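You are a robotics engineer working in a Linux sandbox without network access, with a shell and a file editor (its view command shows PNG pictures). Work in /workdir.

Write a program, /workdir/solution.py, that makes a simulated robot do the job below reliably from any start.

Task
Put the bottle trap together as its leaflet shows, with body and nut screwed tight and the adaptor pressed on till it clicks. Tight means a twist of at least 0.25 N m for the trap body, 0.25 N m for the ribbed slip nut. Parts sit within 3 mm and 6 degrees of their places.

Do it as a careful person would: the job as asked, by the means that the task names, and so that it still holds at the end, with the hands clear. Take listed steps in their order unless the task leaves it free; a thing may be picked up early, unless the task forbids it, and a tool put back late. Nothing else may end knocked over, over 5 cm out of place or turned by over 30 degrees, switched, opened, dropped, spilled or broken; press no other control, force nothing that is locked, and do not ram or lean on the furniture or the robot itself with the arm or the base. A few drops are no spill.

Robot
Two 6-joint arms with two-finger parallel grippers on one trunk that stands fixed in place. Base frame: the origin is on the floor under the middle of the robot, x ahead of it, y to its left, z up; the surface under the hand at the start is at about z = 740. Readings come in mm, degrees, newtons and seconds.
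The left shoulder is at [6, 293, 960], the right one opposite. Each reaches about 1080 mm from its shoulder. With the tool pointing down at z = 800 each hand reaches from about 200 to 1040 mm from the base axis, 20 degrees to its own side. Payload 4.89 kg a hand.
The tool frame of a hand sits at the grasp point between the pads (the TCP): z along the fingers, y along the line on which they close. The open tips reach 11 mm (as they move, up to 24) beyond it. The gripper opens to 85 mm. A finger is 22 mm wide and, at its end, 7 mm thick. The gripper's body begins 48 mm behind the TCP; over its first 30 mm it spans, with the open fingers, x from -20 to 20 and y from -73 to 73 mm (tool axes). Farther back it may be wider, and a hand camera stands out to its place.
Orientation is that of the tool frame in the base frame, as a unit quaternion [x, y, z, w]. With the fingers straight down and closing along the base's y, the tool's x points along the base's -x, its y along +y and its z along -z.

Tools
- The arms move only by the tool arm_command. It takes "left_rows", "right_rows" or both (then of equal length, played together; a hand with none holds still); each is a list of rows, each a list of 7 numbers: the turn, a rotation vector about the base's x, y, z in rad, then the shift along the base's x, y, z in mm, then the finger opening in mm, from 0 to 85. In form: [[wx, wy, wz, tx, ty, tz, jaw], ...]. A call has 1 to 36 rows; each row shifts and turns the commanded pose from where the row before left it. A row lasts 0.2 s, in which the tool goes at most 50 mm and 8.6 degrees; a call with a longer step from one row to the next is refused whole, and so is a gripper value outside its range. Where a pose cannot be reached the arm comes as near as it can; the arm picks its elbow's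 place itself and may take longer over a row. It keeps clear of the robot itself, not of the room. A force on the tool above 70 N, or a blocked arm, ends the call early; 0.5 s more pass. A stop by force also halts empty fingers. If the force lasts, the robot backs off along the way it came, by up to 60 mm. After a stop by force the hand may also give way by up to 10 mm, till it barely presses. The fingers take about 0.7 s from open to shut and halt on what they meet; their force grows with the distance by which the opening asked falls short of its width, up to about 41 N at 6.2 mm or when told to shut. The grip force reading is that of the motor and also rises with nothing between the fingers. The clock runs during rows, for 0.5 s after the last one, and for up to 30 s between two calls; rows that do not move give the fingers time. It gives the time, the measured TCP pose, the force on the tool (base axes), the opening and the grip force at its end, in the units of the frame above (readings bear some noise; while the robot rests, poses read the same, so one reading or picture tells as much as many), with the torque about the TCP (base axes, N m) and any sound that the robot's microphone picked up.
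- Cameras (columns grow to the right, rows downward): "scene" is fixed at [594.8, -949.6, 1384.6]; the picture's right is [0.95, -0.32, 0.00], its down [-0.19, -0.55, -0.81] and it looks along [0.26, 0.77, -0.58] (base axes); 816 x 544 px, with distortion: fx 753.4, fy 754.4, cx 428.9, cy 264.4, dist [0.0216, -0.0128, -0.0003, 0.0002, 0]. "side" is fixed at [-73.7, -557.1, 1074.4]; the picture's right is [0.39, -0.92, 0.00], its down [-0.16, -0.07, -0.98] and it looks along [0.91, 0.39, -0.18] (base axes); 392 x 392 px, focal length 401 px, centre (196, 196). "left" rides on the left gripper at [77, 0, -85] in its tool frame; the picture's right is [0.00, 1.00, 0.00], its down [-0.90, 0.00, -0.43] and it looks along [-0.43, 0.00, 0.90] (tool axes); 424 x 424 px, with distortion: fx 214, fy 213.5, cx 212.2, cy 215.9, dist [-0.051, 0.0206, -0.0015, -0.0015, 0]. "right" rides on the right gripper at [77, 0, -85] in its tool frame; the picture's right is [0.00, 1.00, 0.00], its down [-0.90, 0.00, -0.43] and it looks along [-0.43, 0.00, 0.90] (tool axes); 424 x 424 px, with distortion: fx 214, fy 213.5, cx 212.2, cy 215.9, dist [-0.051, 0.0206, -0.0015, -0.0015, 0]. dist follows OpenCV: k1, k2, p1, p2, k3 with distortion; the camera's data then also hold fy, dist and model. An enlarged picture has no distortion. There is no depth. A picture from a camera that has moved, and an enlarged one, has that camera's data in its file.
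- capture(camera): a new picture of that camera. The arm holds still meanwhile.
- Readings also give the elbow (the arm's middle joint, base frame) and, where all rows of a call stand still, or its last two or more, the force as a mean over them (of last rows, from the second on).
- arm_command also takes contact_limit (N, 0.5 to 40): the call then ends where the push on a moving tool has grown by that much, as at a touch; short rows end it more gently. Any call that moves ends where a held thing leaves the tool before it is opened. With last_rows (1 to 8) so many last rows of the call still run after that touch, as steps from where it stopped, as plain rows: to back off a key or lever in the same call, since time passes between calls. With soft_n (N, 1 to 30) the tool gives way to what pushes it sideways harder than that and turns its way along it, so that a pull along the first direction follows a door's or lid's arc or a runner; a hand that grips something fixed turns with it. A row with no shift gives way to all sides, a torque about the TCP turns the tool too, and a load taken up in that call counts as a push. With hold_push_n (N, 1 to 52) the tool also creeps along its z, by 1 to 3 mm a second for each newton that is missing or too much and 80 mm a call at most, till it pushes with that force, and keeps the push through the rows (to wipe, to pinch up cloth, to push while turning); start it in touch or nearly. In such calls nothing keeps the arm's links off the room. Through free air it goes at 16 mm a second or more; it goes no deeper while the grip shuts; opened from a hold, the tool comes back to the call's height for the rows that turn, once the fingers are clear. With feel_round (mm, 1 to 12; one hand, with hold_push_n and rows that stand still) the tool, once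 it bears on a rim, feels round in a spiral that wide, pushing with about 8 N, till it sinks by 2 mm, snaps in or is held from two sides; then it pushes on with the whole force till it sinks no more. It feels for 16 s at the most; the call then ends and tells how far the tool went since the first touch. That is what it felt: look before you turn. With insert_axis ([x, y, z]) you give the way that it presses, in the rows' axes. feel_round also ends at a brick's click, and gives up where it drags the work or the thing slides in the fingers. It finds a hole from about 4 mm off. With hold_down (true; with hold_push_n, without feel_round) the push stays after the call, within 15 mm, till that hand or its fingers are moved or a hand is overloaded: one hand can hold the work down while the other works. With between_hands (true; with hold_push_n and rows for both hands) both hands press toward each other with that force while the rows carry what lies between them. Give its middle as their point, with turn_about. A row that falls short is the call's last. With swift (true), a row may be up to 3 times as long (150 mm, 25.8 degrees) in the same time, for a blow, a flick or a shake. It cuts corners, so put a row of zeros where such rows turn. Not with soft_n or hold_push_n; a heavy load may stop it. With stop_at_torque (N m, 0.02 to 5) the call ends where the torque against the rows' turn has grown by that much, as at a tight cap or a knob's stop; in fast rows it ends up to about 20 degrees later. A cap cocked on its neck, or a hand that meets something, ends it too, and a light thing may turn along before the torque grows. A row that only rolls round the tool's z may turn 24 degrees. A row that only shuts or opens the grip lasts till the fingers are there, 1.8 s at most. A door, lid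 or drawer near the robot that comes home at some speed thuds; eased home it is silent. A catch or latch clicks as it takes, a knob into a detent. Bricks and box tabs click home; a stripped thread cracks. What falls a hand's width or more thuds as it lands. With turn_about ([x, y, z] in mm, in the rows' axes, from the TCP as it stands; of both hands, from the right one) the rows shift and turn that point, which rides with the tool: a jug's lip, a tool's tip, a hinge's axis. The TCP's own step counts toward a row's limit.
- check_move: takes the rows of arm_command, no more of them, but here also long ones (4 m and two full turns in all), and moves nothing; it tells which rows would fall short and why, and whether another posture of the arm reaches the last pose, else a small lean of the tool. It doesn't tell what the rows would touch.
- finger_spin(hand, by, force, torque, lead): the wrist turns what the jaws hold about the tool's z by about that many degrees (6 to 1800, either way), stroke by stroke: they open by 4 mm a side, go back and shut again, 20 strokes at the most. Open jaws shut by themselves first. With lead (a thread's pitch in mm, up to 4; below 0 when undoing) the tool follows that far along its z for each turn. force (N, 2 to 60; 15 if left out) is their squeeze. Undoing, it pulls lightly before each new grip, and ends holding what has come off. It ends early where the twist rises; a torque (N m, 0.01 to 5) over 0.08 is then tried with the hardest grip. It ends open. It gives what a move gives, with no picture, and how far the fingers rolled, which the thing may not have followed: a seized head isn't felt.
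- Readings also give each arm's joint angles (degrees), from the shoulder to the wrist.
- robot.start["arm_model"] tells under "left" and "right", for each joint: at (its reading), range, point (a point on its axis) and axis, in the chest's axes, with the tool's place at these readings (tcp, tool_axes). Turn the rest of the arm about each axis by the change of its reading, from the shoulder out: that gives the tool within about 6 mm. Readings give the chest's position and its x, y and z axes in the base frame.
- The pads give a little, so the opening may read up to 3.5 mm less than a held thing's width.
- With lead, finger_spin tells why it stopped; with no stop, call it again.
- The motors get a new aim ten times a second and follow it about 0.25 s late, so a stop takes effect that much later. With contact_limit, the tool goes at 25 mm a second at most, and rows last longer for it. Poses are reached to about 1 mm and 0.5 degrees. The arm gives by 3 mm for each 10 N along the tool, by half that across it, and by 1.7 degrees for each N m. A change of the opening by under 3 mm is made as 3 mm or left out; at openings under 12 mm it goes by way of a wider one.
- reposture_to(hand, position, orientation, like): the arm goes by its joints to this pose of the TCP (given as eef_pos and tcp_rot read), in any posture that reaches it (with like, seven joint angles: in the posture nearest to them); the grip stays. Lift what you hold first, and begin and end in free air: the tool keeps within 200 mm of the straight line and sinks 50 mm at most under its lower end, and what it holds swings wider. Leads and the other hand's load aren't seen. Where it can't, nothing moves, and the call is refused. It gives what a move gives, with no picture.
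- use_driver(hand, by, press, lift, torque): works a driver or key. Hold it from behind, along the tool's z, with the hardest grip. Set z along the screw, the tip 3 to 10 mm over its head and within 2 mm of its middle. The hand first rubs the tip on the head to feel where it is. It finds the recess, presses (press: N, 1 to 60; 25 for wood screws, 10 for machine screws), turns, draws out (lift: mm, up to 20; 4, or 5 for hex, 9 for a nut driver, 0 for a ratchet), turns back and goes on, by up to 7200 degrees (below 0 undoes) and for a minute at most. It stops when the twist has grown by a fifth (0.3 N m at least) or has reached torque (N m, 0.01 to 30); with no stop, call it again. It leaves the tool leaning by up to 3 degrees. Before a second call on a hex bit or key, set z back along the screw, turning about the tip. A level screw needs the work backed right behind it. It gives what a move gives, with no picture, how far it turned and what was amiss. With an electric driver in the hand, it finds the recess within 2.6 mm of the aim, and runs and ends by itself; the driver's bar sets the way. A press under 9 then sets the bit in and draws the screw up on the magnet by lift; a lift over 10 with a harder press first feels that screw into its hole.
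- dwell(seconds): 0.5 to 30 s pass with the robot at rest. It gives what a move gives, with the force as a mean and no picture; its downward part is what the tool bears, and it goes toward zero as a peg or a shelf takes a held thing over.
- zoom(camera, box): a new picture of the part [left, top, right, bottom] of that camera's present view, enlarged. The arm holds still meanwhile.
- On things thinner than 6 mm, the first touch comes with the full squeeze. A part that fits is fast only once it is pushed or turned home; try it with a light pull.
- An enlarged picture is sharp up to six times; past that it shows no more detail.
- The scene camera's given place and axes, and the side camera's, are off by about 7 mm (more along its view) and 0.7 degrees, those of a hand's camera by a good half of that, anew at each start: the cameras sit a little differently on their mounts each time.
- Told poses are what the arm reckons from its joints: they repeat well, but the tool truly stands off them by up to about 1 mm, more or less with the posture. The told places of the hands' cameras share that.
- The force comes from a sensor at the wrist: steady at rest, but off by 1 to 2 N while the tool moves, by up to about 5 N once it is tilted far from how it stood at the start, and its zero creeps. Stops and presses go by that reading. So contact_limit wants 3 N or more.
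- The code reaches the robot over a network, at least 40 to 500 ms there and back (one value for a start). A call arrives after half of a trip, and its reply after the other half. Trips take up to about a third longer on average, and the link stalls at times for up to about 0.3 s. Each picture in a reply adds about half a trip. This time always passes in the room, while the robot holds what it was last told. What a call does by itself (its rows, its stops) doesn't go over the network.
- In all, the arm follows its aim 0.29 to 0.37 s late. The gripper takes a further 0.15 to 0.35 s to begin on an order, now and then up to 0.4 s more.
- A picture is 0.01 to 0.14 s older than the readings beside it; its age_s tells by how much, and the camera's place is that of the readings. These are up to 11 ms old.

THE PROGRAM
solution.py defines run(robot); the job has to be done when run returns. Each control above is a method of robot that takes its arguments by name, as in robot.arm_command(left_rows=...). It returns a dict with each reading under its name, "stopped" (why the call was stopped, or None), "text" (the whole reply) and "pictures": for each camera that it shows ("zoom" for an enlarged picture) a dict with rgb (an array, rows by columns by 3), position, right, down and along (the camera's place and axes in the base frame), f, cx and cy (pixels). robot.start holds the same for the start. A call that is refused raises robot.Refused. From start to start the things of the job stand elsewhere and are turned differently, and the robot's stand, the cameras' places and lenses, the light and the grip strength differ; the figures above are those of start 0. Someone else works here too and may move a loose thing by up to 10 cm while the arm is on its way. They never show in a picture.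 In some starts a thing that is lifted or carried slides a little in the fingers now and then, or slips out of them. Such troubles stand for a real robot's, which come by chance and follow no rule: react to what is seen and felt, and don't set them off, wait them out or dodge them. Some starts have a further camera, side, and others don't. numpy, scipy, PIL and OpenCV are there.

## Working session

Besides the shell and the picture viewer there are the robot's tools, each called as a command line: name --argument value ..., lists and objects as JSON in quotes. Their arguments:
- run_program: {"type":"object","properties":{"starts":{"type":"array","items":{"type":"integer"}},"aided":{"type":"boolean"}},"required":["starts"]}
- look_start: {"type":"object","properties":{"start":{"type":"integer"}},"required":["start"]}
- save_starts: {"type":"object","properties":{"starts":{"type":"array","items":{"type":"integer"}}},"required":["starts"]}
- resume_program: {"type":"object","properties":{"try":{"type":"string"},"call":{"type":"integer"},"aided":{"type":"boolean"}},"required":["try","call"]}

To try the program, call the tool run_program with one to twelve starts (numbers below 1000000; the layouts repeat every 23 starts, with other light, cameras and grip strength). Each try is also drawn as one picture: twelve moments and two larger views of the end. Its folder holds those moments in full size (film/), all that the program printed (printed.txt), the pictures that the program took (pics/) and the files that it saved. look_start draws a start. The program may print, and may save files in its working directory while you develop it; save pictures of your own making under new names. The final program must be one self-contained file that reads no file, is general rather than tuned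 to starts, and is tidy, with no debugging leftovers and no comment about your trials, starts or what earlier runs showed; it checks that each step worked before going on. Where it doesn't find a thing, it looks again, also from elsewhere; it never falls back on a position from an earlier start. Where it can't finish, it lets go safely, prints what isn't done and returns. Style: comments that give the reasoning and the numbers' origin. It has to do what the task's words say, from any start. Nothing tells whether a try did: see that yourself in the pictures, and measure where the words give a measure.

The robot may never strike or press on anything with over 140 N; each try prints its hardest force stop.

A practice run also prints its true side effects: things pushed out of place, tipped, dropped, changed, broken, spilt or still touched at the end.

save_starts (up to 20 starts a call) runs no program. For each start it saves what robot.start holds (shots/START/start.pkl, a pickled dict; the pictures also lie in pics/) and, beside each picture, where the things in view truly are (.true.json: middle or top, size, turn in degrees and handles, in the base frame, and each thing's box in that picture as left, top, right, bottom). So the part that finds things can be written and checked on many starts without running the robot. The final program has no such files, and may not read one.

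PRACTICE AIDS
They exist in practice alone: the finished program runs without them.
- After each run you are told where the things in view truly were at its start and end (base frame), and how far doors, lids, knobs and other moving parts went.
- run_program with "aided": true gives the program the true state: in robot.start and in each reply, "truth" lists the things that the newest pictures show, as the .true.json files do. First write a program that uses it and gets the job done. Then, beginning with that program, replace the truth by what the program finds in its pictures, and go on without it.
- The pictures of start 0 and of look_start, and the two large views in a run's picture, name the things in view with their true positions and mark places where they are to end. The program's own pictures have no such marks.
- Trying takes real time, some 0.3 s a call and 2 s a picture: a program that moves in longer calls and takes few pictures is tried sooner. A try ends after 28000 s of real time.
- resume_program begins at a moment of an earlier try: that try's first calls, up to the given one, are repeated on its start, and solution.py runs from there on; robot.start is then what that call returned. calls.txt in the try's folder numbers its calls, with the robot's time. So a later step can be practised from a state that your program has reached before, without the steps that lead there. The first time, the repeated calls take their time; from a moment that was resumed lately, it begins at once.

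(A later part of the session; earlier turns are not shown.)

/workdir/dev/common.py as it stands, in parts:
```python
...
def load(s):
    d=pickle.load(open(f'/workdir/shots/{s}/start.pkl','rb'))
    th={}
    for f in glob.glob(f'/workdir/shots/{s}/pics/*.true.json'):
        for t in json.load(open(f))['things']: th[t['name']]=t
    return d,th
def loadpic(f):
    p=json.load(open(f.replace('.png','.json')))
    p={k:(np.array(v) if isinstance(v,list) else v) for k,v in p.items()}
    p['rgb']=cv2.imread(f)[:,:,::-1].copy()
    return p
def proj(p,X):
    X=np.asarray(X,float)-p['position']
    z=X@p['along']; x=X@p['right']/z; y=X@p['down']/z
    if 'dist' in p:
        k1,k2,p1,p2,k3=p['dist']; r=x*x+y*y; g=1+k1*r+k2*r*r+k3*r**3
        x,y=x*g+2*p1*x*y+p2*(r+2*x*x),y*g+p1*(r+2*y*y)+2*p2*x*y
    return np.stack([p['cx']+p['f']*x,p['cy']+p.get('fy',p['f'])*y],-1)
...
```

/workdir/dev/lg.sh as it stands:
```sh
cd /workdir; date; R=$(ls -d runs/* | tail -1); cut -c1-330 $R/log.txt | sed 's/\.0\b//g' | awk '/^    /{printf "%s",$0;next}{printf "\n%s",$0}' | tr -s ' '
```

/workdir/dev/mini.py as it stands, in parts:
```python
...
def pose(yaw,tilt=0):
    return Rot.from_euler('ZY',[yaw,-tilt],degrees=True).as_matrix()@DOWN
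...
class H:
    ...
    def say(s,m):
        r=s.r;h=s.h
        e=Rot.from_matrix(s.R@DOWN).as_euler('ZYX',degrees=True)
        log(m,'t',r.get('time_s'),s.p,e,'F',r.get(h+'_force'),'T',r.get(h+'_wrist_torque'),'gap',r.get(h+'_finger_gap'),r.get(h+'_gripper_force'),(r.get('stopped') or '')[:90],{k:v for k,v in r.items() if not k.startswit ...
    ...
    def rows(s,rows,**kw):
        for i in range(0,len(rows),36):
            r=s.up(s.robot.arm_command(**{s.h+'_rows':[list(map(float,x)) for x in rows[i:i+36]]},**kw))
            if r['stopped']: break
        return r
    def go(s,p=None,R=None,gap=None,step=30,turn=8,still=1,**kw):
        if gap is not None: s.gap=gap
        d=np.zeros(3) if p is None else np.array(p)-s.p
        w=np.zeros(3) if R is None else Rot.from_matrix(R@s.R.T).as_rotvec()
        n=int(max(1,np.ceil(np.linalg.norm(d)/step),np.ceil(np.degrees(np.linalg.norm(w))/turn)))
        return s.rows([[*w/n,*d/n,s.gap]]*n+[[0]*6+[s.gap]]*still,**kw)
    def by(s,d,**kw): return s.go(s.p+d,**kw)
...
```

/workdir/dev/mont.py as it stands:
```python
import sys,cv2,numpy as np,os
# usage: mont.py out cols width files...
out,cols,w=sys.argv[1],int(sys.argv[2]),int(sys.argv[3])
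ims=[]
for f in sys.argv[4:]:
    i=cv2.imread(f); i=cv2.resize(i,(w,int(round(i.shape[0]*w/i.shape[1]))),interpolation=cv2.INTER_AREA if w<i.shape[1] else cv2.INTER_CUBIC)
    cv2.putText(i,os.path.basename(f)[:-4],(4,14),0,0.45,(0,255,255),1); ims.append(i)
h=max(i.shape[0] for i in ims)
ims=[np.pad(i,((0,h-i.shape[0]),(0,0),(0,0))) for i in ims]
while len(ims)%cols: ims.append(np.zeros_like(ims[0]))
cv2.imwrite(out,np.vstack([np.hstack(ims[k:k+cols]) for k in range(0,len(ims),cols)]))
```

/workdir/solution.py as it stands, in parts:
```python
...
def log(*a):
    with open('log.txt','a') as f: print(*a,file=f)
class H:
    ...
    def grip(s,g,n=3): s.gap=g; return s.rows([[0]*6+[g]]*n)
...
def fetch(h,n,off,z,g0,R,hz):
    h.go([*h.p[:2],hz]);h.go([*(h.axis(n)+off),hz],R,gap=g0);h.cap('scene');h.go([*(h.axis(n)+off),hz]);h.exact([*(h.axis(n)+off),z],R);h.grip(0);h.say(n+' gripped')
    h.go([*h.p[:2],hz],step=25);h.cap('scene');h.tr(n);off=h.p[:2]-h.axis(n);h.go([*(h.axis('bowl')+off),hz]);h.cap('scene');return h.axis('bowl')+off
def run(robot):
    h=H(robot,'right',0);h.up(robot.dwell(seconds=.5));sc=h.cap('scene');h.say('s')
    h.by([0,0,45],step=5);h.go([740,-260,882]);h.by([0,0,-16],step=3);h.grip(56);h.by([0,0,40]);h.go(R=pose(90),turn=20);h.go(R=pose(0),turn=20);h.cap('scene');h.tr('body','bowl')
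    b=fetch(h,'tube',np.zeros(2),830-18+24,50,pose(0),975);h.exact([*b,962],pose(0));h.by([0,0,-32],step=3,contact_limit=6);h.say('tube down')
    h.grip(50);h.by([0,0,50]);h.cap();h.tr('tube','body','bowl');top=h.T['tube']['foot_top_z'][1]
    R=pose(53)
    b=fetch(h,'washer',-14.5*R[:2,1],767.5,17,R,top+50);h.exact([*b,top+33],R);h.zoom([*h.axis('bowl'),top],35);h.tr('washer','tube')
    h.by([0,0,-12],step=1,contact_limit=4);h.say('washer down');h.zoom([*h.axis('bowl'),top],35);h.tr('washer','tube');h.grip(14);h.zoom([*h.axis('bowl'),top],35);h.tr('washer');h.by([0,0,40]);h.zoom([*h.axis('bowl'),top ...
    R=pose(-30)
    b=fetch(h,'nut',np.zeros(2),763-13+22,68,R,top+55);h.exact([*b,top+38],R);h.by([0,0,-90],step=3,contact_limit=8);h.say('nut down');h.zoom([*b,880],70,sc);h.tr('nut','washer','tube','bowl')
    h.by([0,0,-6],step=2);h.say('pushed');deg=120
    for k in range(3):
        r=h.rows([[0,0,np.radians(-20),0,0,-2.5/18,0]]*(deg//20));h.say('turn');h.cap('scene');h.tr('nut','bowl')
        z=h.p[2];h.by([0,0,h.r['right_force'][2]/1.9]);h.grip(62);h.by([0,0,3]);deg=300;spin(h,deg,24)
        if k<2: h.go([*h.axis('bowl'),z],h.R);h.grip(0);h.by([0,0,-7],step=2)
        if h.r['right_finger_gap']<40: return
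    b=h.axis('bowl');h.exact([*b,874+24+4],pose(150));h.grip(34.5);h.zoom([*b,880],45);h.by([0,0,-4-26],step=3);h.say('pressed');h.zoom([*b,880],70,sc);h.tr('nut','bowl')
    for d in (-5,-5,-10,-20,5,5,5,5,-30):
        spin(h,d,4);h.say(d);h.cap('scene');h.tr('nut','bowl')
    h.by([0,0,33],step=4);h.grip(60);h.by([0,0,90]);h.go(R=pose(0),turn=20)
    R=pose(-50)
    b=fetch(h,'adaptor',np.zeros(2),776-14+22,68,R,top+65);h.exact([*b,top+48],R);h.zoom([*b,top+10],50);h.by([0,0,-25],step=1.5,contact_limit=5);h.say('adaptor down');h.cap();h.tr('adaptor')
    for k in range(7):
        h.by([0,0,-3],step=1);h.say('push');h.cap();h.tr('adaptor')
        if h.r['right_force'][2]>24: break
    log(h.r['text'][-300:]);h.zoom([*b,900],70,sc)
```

```bash
sh /workdir/dev/lg.sh; cd /workdir;R=$(ls -d runs/* | tail -1); python3 dev/mont.py dev/m1.png 5 320 $(ls $R/pics/*zoom.png | tail -10)
```

```text
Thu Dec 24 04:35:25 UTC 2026

s t 306.7 [ 780.6 -370.4 866.7] [177.94 0.46 0.11] F [-0.9, 1.5, 55] T [0.23, 0.27, 0.04] gap 38.4 28.9 body ([785, -370, 821], -32, 0, [781, 861]) bowl ([773, -363, 768], 33, 0, [740, 796]) 
tube gripped t 331 [ 875.2 -378.1 973.9] [178.05 -0.24 -0.57] F [-0.4, 0, -0.3] T [-0.02, -0.04, 0] gap 0 23 tube ([876, -376, 785], -144, 0, [740, 830]) 
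tube down t 341.8 [ 772.5 -367.9 943. ] [177.48 -0.14 -1.14] F [-1.1, 0, 0.7] T [-0.01, -0.14, 0.01] gap 0 23.8 tube ([876, -376, 785], -144, 0, [740, 830]) body ([785, -370, 821], -32, 0, [781, 861]) bowl ([773, -363, 768], 33, 0, [740, 796]) 
washer gripped t 356.5 [ 805.1 -359.2 880.9] [178.52 -0.37 -1.94] F [-1.8, 0.8, 5.3] T [0.09, -0.15, 0.01] gap 38.4 28.7 washer ([838, -327, 743], 126, 0, [740, 747]) washer ([838, -327, 743], 126, 0, [740, 747]) tube ([876, -376, 785], -144, 0, [740, 830]) 
washer down t 365.6 [ 770.6 -395. 881.5] [175.18 0.23 -2.76] F [-0.2, 0.8, 1.4] T [0.01, -0.07, 0] gap 38.4 28.7 stopped in row 4 (right hand): the force on the tool changed by as much as was asked; the washer ([838, -327, 743], 126, 0, [740, 747]) tube ([876, -376, 785], -144, 0, [740, 830]) washer ([838, -327, 743], 126, 0, [740, 747]) washer ([838, -327, 743], 126, 0, [740, 747]) tube ([876, -376, 785], -144, 0, [740, 830]) 
nut gripped t 385.6 [ 788.2 -171.9 771.5] [-29.91 0.42 0.24] F [-1, -0.2, -0.2] T [0.03, -0.14, 0] gap 49.2 28.4 nut ([787, -172, 865], 37, 0, [854, 877]) 
nut down t 396.4 [ 772.3 -381.3 868.1] [-29.8 -0.06 -0.22] F [-2.1, 0.2, 1.4] T [-0.04, -0.25, 0] gap 0 22.2 stopped in row 3 (right hand): the force on the tool changed by as much as was asked; the nut ([753, -225, 752], -42, 0, [740, 763]) washer ([838, -327, 743], 126, 0, [740, 747]) tube ([876, -376, 785], -144, 0, [740, 830]) bowl ([771, -416, 768], 39, 1, [740, 797]) 
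pushed t 398.8 [ 772.8 -381.4 867.9] [-29.8 -0.03 -0.11] F [-2.5, 1.6, 11.6] T [-0.09, -0.2, -0.01] gap 0 22.2 
turn t 401 [ 771.7 -381.4 860.6] [-149.87 0.36 -0.02] F [-0.4, -0.4, 1.4] T [0.07, -0.07, 0.01] gap 0 22.1 nut ([753, -225, 752], -42, 0, [740, 763]) bowl ([708, -394, 776], -52, 25, [737, 815]) 
```

View /workdir/dev/m1.png

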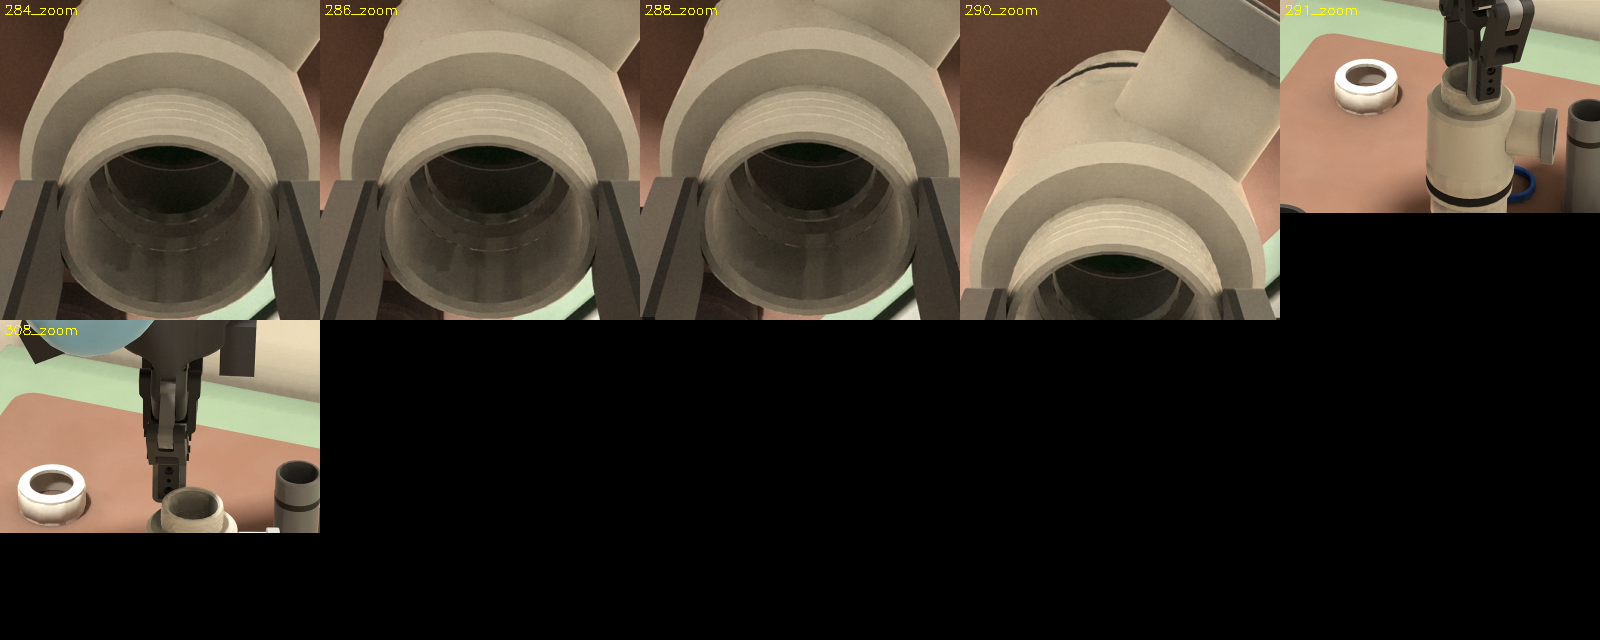

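```bash
cd /workdir; python3 - <<'E'
for f in ('dev/mini.py','solution.py'):
    s=open(f).read()
    s=s.replace("            if r['stopped']: break\n        return r","            if r['stopped']: break\n            if 'out of reach' in r['text']: s.say('reach'); raise RuntimeError('reach')\n        return r")
    s=s.replace("h.by([0,0,45],step=5);h.go([740,-260,882]);","h.by([0,0,45],step=5);h.go(R=pose(-160));h.go([740,-260,882]);").replace("h.go(R=pose(90),turn=20)","h.go(R=pose(-90))").replace("h.go(R=pose(0),turn=20)","h.go(R=pose(0))")
    s=s.replace("h.say(n+' gripped')","h.say(n+' gripped');assert h.r['right_finger_gap']>2")
    open(f,'w').write(s)
E
```

```text
(no output)
```

resume_program --try "runs/011_start10" --call 197 --aided true

```text
start 10: the program ran to its end; ended at 540 s after 153 calls; force stops 0; side effects: trap adaptor is still touched; picture: runs/014_start10/film.png
truly, at the start (base frame, mm): trap bowl middle [797.0, -414.0, 768.0], turned -71.0 degrees; scrap sieve middle [583.0, -282.0, 775.0], turned 129.0 degrees; bowl seal middle [727.0, -220.0, 743.0], turned 43.0 degrees; inlet tube middle [876.0, -376.0, 785.0], turned -144.0 degrees; tube washer middle [834.0, -330.0, 743.0], turned 124.0 degrees; trap body middle [870.0, -246.0, 780.0], turned -133.0 degrees; ribbed slip nut middle [788.0, -172.0, 752.0], turned 37.0 degrees; waste adaptor middle [647.0, -338.0, 758.0], turned -67.0 degrees; wooden linen tray middle [608.0, -566.0, 751.0], turned -135.0 degrees; hand towel middle [410.0, -668.0, 760.0], its own corners [[505.0, -706.0, 741.0], [473.0, -614.0, 741.0], [255.0, -668.0, 741.0], [425.0, -650.0, 768.0]], 24% lying open
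truly, at the end (base frame, mm): trap bowl middle [740.0, -259.0, 768.0], turned 45.0 degrees; bowl seal middle [740.0, -260.0, 777.0], turned 160.0 degrees; inlet tube middle [740.0, -260.0, 884.0], turned 161.0 degrees; tube washer middle [739.0, -262.0, 925.0], turned 68.0 degrees; trap body middle [753.0, -265.0, 821.0], turned -21.0 degrees; ribbed slip nut middle [740.0, -260.0, 922.0], turned -19.0 degrees; waste adaptor middle [740.0, -258.0, 952.0], turned -68.0 degrees; wooden linen tray middle [608.0, -566.0, 751.0], turned -135.0 degrees
```

```bash
sh /workdir/dev/lg.sh; cd /workdir;R=$(ls -d runs/* | tail -1); python3 dev/mont.py dev/m1.png 6 280 $(ls $R/pics/*zoom.png | tail -10)
```

```text
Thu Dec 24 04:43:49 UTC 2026

s t 306.7 [ 780.6 -370.4 866.7] [177.94 0.46 0.11] F [-0.9, 1.5, 55] T [0.23, 0.27, 0.04] gap 38.4 28.9 body ([754, -262, 821], -10, 0, [781, 861]) bowl ([740, -260, 768], 54, 0, [740, 796]) 
tube gripped t 339.2 [ 876.1 -376.7 835.4] [-0.34 0.34 -0.12] F [-0.1, -0.7, 0.4] T [0.1, -0.01, 0.01] gap 31.5 29 tube ([876, -377, 925], -144, 1, [880, 971]) 
tube down t 352.1 [ 739.7 -259.6 934.3] [ 0.46 -0.23 -0. ] F [-1.3, -0.8, 0.8] T [0.09, -0.17, 0.03] gap 31.5 28.8 stopped in row 12 (right hand): the force on the tool changed by as much as was asked; the tube ([740, -259, 884], -143, 0, [839, 929]) body ([754, -262, 821], -10, 0, [781, 861]) bowl ([740, -260, 768], 54, 0, [740, 796]) 
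washer gripped t 369.1 [ 846. -339.3 766.8] [53.34 0.15 0.21] F [-1.2, -0.4, 0] T [0.03, -0.16, 0.02] gap 6 28.2 washer ([833, -329, 957], 126, 1, [953, 961]) washer ([740, -261, 940], 115, 1, [936, 944]) tube ([740, -259, 884], -143, 0, [839, 929]) 
washer down t 382.5 [ 753.4 -270. 953.5] [53.34 0.05 0.15] F [-0.8, -0.5, 2] T [0.05, -0.1, 0.01] gap 5.7 27.6 stopped in row 12 (right hand): the force on the tool changed by as much as was asked; the washer ([740, -261, 932], 115, 3, [927, 937]) tube ([740, -259, 884], -143, 0, [839, 929]) washer ([741, -261, 927], 112, 25, [913, 941]) washer ([741, -261, 927], 112, 25, [913, 941]) tube ([740, -260, 884], -142, 0, [839, 929]) 
nut gripped t 402.4 [ 788.5 -171.9 772. ] [-29.91 0.16 -0.28] F [-1.4, -0.5, 1.1] T [0.08, -0.17, 0] gap 49.2 28.5 nut ([788, -173, 964], 37, 0, [952, 975]) 
nut down t 415.1 [ 740.3 -259.4 947. ] [-29.8 0.16 -0.28] F [-0.3, -0.7, 1.3] T [0.05, -0.05, 0.03] gap 49.2 28.9 stopped in row 10 (right hand): the force on the tool changed by as much as was asked; the nut ([740, -260, 926], 37, 0, [915, 938]) washer ([741, -261, 926], 112, 27, [912, 941]) tube ([740, -259, 884], -142, 0, [839, 929]) bowl ([740, -260, 768], 54, 0, [740, 796]) 
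pushed t 417.3 [ 740.7 -259.3 946.7] [-29.91 -0.09 -0.33] F [-0.7, -1.1, 11.7] T [0.05, -0.07, 0.02] gap 49.2 28.2 
turn t 419.5 [ 740.9 -259.4 946.1] [-149.62 0.42 -0.24] F [-1.8, 0.3, 11.8] T [0.03, -0.18, 0.08] gap 48.9 28.5 nut ([740, -259, 926], -84, 0, [914, 938]) bowl ([740, -259, 768], 52, 0, [740, 796]) 
turn t 437.2 [ 740.7 -259.2 943.7] [-149.51 0.34 -0.38] F [-1.5, -1.1, 11.6] T [0.16, -0.13, 0.1] gap 48.3 27.5 nut ([740, -260, 926], -27, 2, [913, 939]) bowl ([741, -259, 768], 50, 0, [740, 796]) 
turn t 455.3 [ 740.4 -259.1 942.6] [-149.73 0.36 -0.02] F [-0.2, -1.1, 15.8] T [0.01, -0.08, 0.11] gap 48 28 nut ([741, -259, 926], 31, 3, [913, 939]) bowl ([740, -259, 768], 48, 0, [740, 796]) 
pressed t 473.6 [ 740.8 -259.2 898.6] [149.62 0.75 0.15] F [-5.5, -2.1, 52.3] T [-0.21, 0.09, 0.02] gap 55.5 20 nut ([740, -259, 925], 31, 5, [911, 940]) bowl ([740, -259, 768], 48, 0, [740, 796]) 
-5 t 475.3 [ 741.1 -259.2 898.2] [145.2 0.72 0.01] F [-4, -1.1, 51.1] T [-0.18, 0.3, 0.21] gap 56.1 20.3 nut ([741, -259, 925], 27, 6, [911, 940]) bowl ([740, -259, 768], 47, 0, [740, 796]) 
-5 t 477.1 [ 741.2 -259.1 898.1] [140.38 0.47 -0.05] F [-2.4, -2.2, 51.2] T [-0.09, 0.09, 0.22] gap 56.1 19.8 nut ([741, -259, 925], 22, 6, [911, 940]) bowl ([740, -259, 768], 46, 0, [740, 796]) 
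-10 t 479.1 [ 741.4 -259.3 898. ] [130.2 0.26 -0.25] F [-2.9, -2.9, 51.6] T [-0.07, 0.17, 0.25] gap 56.4 19.9 nut ([741, -260, 925], 12, 5, [911, 940]) bowl ([740, -258, 768], 45, 0, [740, 796]) 
-20 t 481.4 [ 740.9 -259.2 897.8] [110.11 0.06 -0.32] F [-5.7, -1.8, 51.4] T [0.03, 0.13, 0.24] gap 56.4 19.6 nut ([741, -260, 925], -8, 5, [911, 940]) bowl ([740, -258, 768], 44, 0, [740, 796]) 
5 t 483.4 [ 741.3 -258.7 897.7] [114.34 0.01 -0.41] F [-4.4, -1.4, 51.6] T [0.11, 0.21, -0.18] gap 56.7 19.9 nut ([741, -259, 925], -3, 5, [911, 940]) bowl ([740, -258, 768], 44, 0, [740, 796]) 
5 t 485.2 [ 741.7 -258.3 898. ] [119.23 0.08 -0.31] F [-3.8, -1.5, 50] T [0.08, 0.24, -0.16] gap 57.3 19.8 nut ([741, -259, 925], 1, 5, [911, 940]) bowl ([740, -258, 768], 45, 0, [740, 796]) 
5 t 486.9 [ 741.6 -258. 897.9] [124.36 0.15 -0.21] F [-2.8, 0.1, 50.1] T [0.14, 0.23, -0.14] gap 57.3 19.4 nut ([741, -259, 925], 6, 5, [911, 940]) bowl ([740, -258, 768], 46, 0, [740, 796]) 
5 t 488.7 [ 741.6 -257.8 897.8] [129.18 0.31 -0.15] F [-2.9, 0.9, 49.6] T [0.05, 0.18, -0.18] gap 57.3 19.6 nut ([741, -258, 925], 11, 5, [911, 939]) bowl ([740, -258, 768], 46, 0, [740, 796]) 
-30 t 491.7 [ 741.2 -258.4 897.5] [100.39 -0.03 -0.57] F [-5.9, -1.7, 49.8] T [0.09, 0.09, 0.26] gap 57.6 19.4 nut ([741, -259, 925], -18, 5, [911, 939]) bowl ([741, -258, 768], 45, 0, [740, 796]) 
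adaptor gripped t 515.9 [ 647.1 -337.9 784.1] [-50.05 0.06 -0.15] F [-1.1, -0.4, 0.1] T [0.05, -0.13, 0.02] gap 48.9 28.7 adaptor ([646, -338, 967], -68, 0, [949, 985]) 
adaptor down t 528.2 [ 741.1 -257.9 976.3] [-49.9 -0.1 0.05] F [-1.6, 0.3, 3.6] T [0.05, -0.34, 0.04] gap 48.9 29.1 stopped in row 6 (right hand): the force on the tool changed by as much as was asked; the adaptor ([740, -258, 954], -68, 1, [936, 973]) 
push t 530.4 [ 740.8 -257.8 976.3] [-49.9 -0.03 -0.62] F [-0.5, 0.9, 8.1] T [0, -0.18, 0.02] gap 48.9 28.4 adaptor ([740, -258, 954], -68, 1, [936, 973]) 
push t 532.6 [ 741.1 -257.5 975.8] [-49.9 -0.09 -0.46] F [-0.6, 1.7, 13.8] T [-0.01, -0.16, 0.03] gap 48.9 28.8 adaptor ([741, -258, 954], -68, 1, [935, 972]) 
push t 534.8 [ 740.4 -257.4 975.6] [-49.9 -0.14 -0.31] F [0.1, 1.8, 17.9] T [0.03, -0.19, 0.04] gap 48.9 29 adaptor ([740, -258, 953], -68, 1, [935, 972]) 
push t 537 [ 740.6 -257.6 974.4] [-49.9 -0.09 -0.46] F [-0.5, 1.9, 21.7] T [-0.01, -0.03, 0.03] gap 48.9 29.3 adaptor ([740, -258, 952], -68, 1, [934, 971]) 
push t 539.1 [ 740.9 -257.5 973.4] [-49.9 -0.24 -0.52] F [-0.9, 1.6, 26.1] T [-0.05, -0.05, 0.02] gap 48.9 28.4 adaptor ([740, -258, 952], -68, 1, [933, 970]) 
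ght_gripper_force: 28.4
right_joint angles: [2.5, 30.2, 0, 76.5, 106.3, 90.4, 52.4]
right_elbow: [273, -403.8, 1327.1]
right joints allow a turn about the tool's z of: [120, -220]
chest position: [-0.5, 0.2, 960]
chest axes: [[1, 0, 0.0006], [0, 1, -0.0003], [-0.0006, 0.0003, 1]]
```

View /workdir/dev/m1.png

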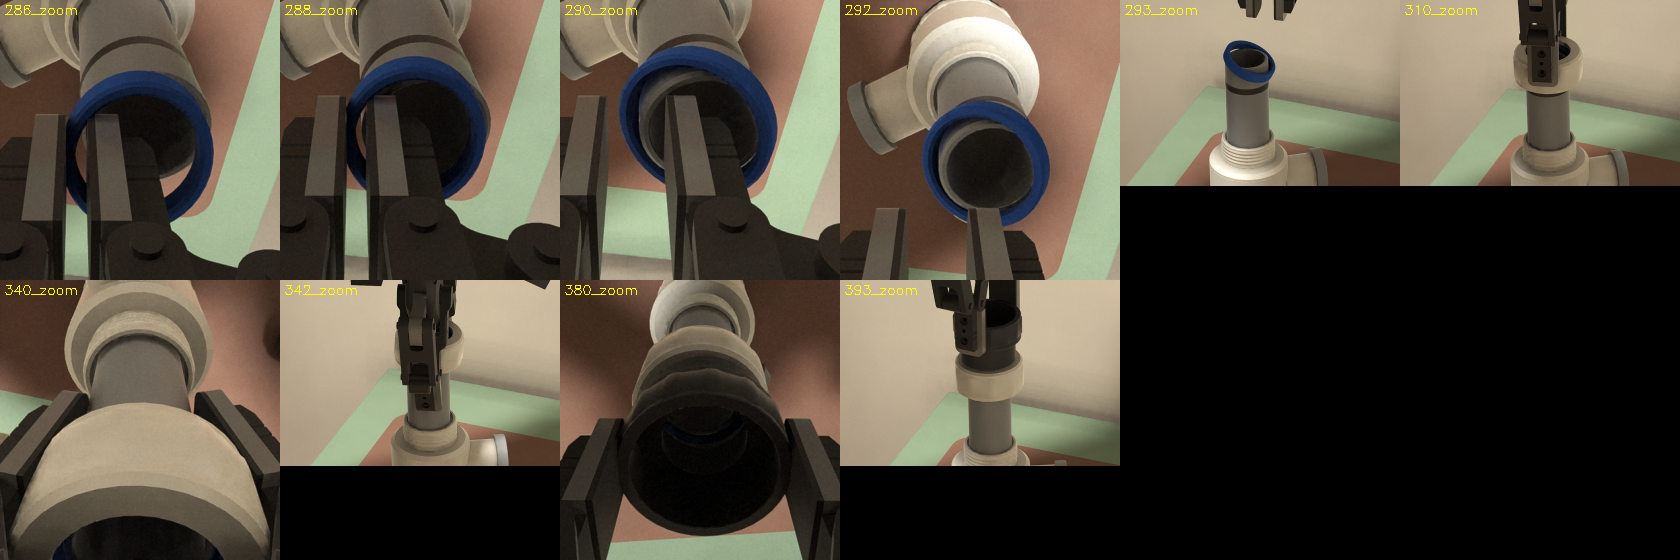

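```bash
cd /workdir
mkdir -p dev/src; cat > dev/src/20_shapes.py <<'E'


# ---------------------------------------------------------------------------
# The parts as solids of revolution
# ---------------------------------------------------------------------------

class Shape:
    """A solid of revolution, given by its cross-section as (radius, height) corners.

    The corners run from the foot up the outside and down the inside.
    """

    def __init__(self, *corners):
        self.a = np.array(corners, float)
        self.b = np.roll(self.a, -1, axis=0)
        self.radius, self.height = self.a.max(axis=0)

    def outline(self, eye, spacing):
        """Points and tangents of all that can show as an edge: corner circles and flanks."""
        points, tangents = [], []
        far, facing = np.hypot(eye[0], eye[1]) + 1e-9, np.arctan2(eye[1], eye[0])
        for (r, z), (r2, z2) in zip(self.a, self.b):
            if r > 0:
                t = facing + np.linspace(0, 2 * np.pi, max(8, int(2 * np.pi * r / spacing)), endpoint=False)
                points.append(np.stack([r * np.cos(t), r * np.sin(t), z + 0 * t], axis=1))
                tangents.append(np.stack([-np.sin(t), np.cos(t), 0 * t], axis=1))
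            if abs(z2 - z) < 2 or r + r2 == 0:
                continue
            # A flank shows where the line of sight grazes it.
            graze = (r + (r2 - r) * (eye[2] - z) / (z2 - z)) / far
            if abs(graze) < 1:
                count = int(np.ceil(abs(z2 - z) / spacing))
                share = (np.arange(count)[:, None] + 0.5) / count
                for t in facing + np.arccos(graze) * np.array([-1, 1]):
                    run = np.array([(r2 - r) * np.cos(t), (r2 - r) * np.sin(t), z2 - z])
                    points.append([r * np.cos(t), r * np.sin(t), z] + share * run)
                    tangents.append(np.tile(unit(run), (count, 1)))
        return np.vstack(points), np.vstack(tangents)

    def hides(self, points, eye):
        """Which of the points have this solid between them and the eye."""
        d = unit(eye - points)
        d[np.abs(d[:, 2]) < 1e-6, 2] = 1e-6
        px, py, pz, dx, dy, dz = (v[:, None] for v in (*points.T, *d.T))
        rise = self.b[:, 1] - self.a[:, 1]
        rise = np.where(np.abs(rise) < 1e-3, 1e-3, rise)
        slope = (self.b[:, 0] - self.a[:, 0]) / rise
        # Each side of the section sweeps a cone, which a ray meets at the roots of a quadratic.
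        r0, dr = self.a[:, 0] + slope * (pz - self.a[:, 1]), slope * dz
        a, b, c = dx * dx + dy * dy - dr * dr + 1e-12, px * dx + py * dy - r0 * dr, px * px + py * py - r0 * r0
        square = b * b - a * c
        root = np.sqrt(np.maximum(square, 0))
        hit = np.zeros(len(points), bool)
        for t in ((-b - root) / a, (-b + root) / a):
            share = (pz + t * dz - self.a[:, 1]) / rise
            hit |= ((square > 0) & (t > 0.2) & (share >= 0) & (share <= 1)).any(axis=1)
        return hit
E
cat > dev/geofit.py <<'E'
from common import *
from scipy.spatial.transform import Rotation as Rot
from scipy.optimize import least_squares
import sys
np.set_printoptions(precision=2,suppress=True,linewidth=200)
def unit(v): return v/np.linalg.norm(v,axis=-1,keepdims=True)
exec(open('/workdir/dev/src/20_shapes.py').read())
# parameterised profiles
M={
'bowl':(dict(r0=25.6,z0=2,r1=26.6,z1=19,r2=25.5,zf=31,rf=29.5,zg=34,rn=25.3,c=.8,H=56,ri=22.7,ci=.8,fl=4),
 lambda p:[(0,0),(p.r0,0),(p.r0,p.z0),(p.r1,p.z0+1),(p.r1,p.z1),(p.r2,p.z1+1),(p.r2,p.zf),(p.rf,p.zf),(p.rf,p.zg),(p.rn,p.zg),(p.rn,p.H-p.c),(p.rn-p.c,p.H),(p.ri+p.ci,p.H),(p.ri,p.H-p.ci),(p.ri,p.fl),(0,p.fl)]),
'seal':(dict(ro=29.5,ri=26.2,H=7,c=.6,ci=.6),lambda p:[(p.ro,0),(p.ro,p.H-p.c),(p.ro-p.c,p.H),(p.ri+p.ci,p.H),(p.ri,p.H-p.ci),(p.ri,p.cb)]),
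'washer':(dict(ro=19.2,ri=16,H=7,c=.6,ci=.6),lambda p:[(p.ro,0),(p.ro,p.H-p.c),(p.ro-p.c,p.H),(p.ri+p.ci,p.H),(p.ri,p.H-p.ci),(p.ri,p.cb)]),
'tube':(dict(ro=15.5,ri=13.2,H=90,c=.8,b0=70,b1=74,cb=.8),lambda p:[(p.ri,0),(p.ro-p.cb,0),(p.ro,p.cb),(p.ro,p.b0),(p.ro,p.b1),(p.ro,p.H-p.c),(p.ro-p.c,p.H),(p.ri,p.H)]),
'nut':(dict(r0=23.5,ro=24.2,z0=2,z1=19,H=23,c=1.5,ri=16,t=3,rw=20),lambda p:[(p.rw,0),(p.r0,0),(p.ro,p.z0),(p.ro,p.z1),(p.r0,p.H-p.c),(p.r0-p.c,p.H),(p.ri,p.H),(p.ri,p.H-p.t),(p.rw,p.H-p.t)]),
'adaptor':(dict(r0=19,zs=16,r1=23.5,z0=20,z1=34,rt=22.8,H=36,ri=19.5,zf=21,rh=13,zh=18,rs=16),lambda p:[(p.rs,0),(p.r0,0),(p.r0,p.zs),(p.r1,p.z0),(p.r1,p.z1),(p.rt,p.H),(p.ri,p.H),(p.ri,p.zf),(p.rh,p.zf),(p.rh,p.zh),(p.rs,p.zh)]),
'body':(dict(r0=28.5,r1=29.4,z0=2,z1=14,r2=28.5,zs=63.5,cs=2,rn=19,H=80,c=.8,ri=16,ci=.8,zf=58,rh=13),lambda p:[(25.8,0),(p.r0,0),(p.r1,p.z0),(p.r1,p.z1),(p.r2,p.z1+1),(p.r2,p.zs-p.cs),(p.r2-p.cs,p.zs),(p.rn,p.zs),(p.rn,p.H-p.c),(p.rn-p.c,p.H),(p.ri+p.ci,p.H),(p.ri,p.H-p.ci),(p.ri,p.zf),(p.rh,p.zf),(p.rh,p.zf-3),(25.8,p.zf-3)]),
'sieve':(dict(ro=22,hb=18,ri=19.5,fl=2.5,rs=5,zk=58,rk=8,H=70,c=1),lambda p:[(0,0),(p.ro,0),(p.ro,p.hb),(p.ri,p.hb),(p.ri,p.fl),(p.rs,p.fl),(p.rs,p.zk),(p.rk,p.zk),(p.rk,p.H-p.c),(p.rk-p.c,p.H),(0,p.H)])}
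for k in('seal','washer'): M[k][0]['cb']=.3
from types import SimpleNamespace as NS
def shape(n,par=None): return Shape(*M[n][1](NS(**(par or M[n][0]))))
def views():
    out,T0,_=pickle.load(open('/workdir/runs/005_start10/geo.pkl','rb'))
    out=[o for o in out if o[0]!='sieve']+pickle.load(open('/workdir/runs/006_start10/geo2.pkl','rb'))
    V=[]
    def ax(t,n):
        c=np.array(t['centre'][:2]+[740.])
        if n=='body': a=np.radians(t['yaw']);c[:2]-=14.2*np.array([np.cos(a),np.sin(a)])
        return c
    for n,p in out: V.append([n,p,ax(T0[n],n),'hand'])
    d,th=load(12);th={k.split()[-1]:v for k,v in th.items()}
    for i,n in enumerate('bowl body tube nut adaptor washer seal sieve'.split()):
        V.append([n,loadpic('/workdir/runs/004_start12/pics/%03d_zoom.png'%(6+i)),ax(th[n],n),'scene'])
    return V
def grad(p,s):
    im=cv2.GaussianBlur(np.log(p['rgb'].astype(np.float32)+20),(0,0),s)
    return cv2.Sobel(im,-1,1,0)*s/8,cv2.Sobel(im,-1,0,1)*s/8
def samples(S,p,c,sp=1.):
    eye=p['position']-c;P,T=S.outline(eye,sp);k=~S.hides(P,eye);P,T=P[k]+c,T[k]
    q=proj(p,P);t=unit(proj(p,P+.01*T)-q);return P,q,np.stack([-t[:,1],t[:,0]],1)
def coarse(S,p,c,R):
    for s,rng,st,ds in ((3,R,3,(-.04,-.02,0,.02,.04)),(1.5,5,1,(-.015,-.01,-.005,0,.005,.01,.015))):
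        gx,gy=grad(p,s);xx,xy,yy=(gx*gx).sum(2),(gx*gy).sum(2),(gy*gy).sum(2);m=np.sqrt(xx+yy)+1e-9;w=1/(m*(m+.1));A,B=(xx-yy)*w,2*xy*w
        best=None
        for d in ds:
            c1=c+d*(c-p['position'])
            P,q,n=samples(S,p,c1,2.);o=np.stack(np.meshgrid(*[np.arange(-rng,rng+1,st)]*2),-1).reshape(-1,1,2)
            Q=np.rint(q+o).astype(int);x=Q[...,0].clip(0,A.shape[1]-1);y=Q[...,1].clip(0,A.shape[0]-1)
            sc=(A[y,x]*(n[:,0]**2-n[:,1]**2)+B[y,x]*2*n[:,0]*n[:,1]).mean(1);i=sc.argmax()
            z=(P.mean(0)-p['position'])@p['along']/p['f']
            if best is None or sc[i]>best[0]: best=(sc[i],c1+z*(o[i,0,0]*p['right']+o[i,0,1]*p['down']))
        c=best[1]
    return c,best[0]
def draw(S,p,c,W=560):
    P,q,n=samples(S,p,c,1.2);lo=q.min(0)-12;hi=q.max(0)+12;k=W/(hi-lo).max();m=(lo+hi)/2
    im=cv2.warpAffine(p['rgb'][:,:,::-1],np.array([[k,0,W/2-k*m[0]],[0,k,W/2-k*m[1]]]),(W,W),flags=cv2.INTER_CUBIC)
    im=(255*(im/255.)**.6).astype(np.uint8)
    for u,v in (q-m)*k+W/2: cv2.circle(im,(int(u*16),int(v*16)),14,(0,255,255),-1,cv2.LINE_AA,4)
    return im
if __name__=='__main__':
    V=views();ims=[]
    for v in V:
        n,p,c,kind=v;S=shape(n);c1,sc=coarse(S,p,c,60 if kind=='hand' else 210);v.append(c1)
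        if kind=='scene': ims.append(draw(S,p,c1,470))
    pickle.dump(V,open('V.pkl','wb'))
    cv2.imwrite('m1.png',np.vstack([np.hstack(ims[:4]),np.hstack(ims[4:])]))
E
cd dev; time python3 geofit.py
```

```text
real	0m15.370s
user	0m12.180s
sys	0m2.976s
```

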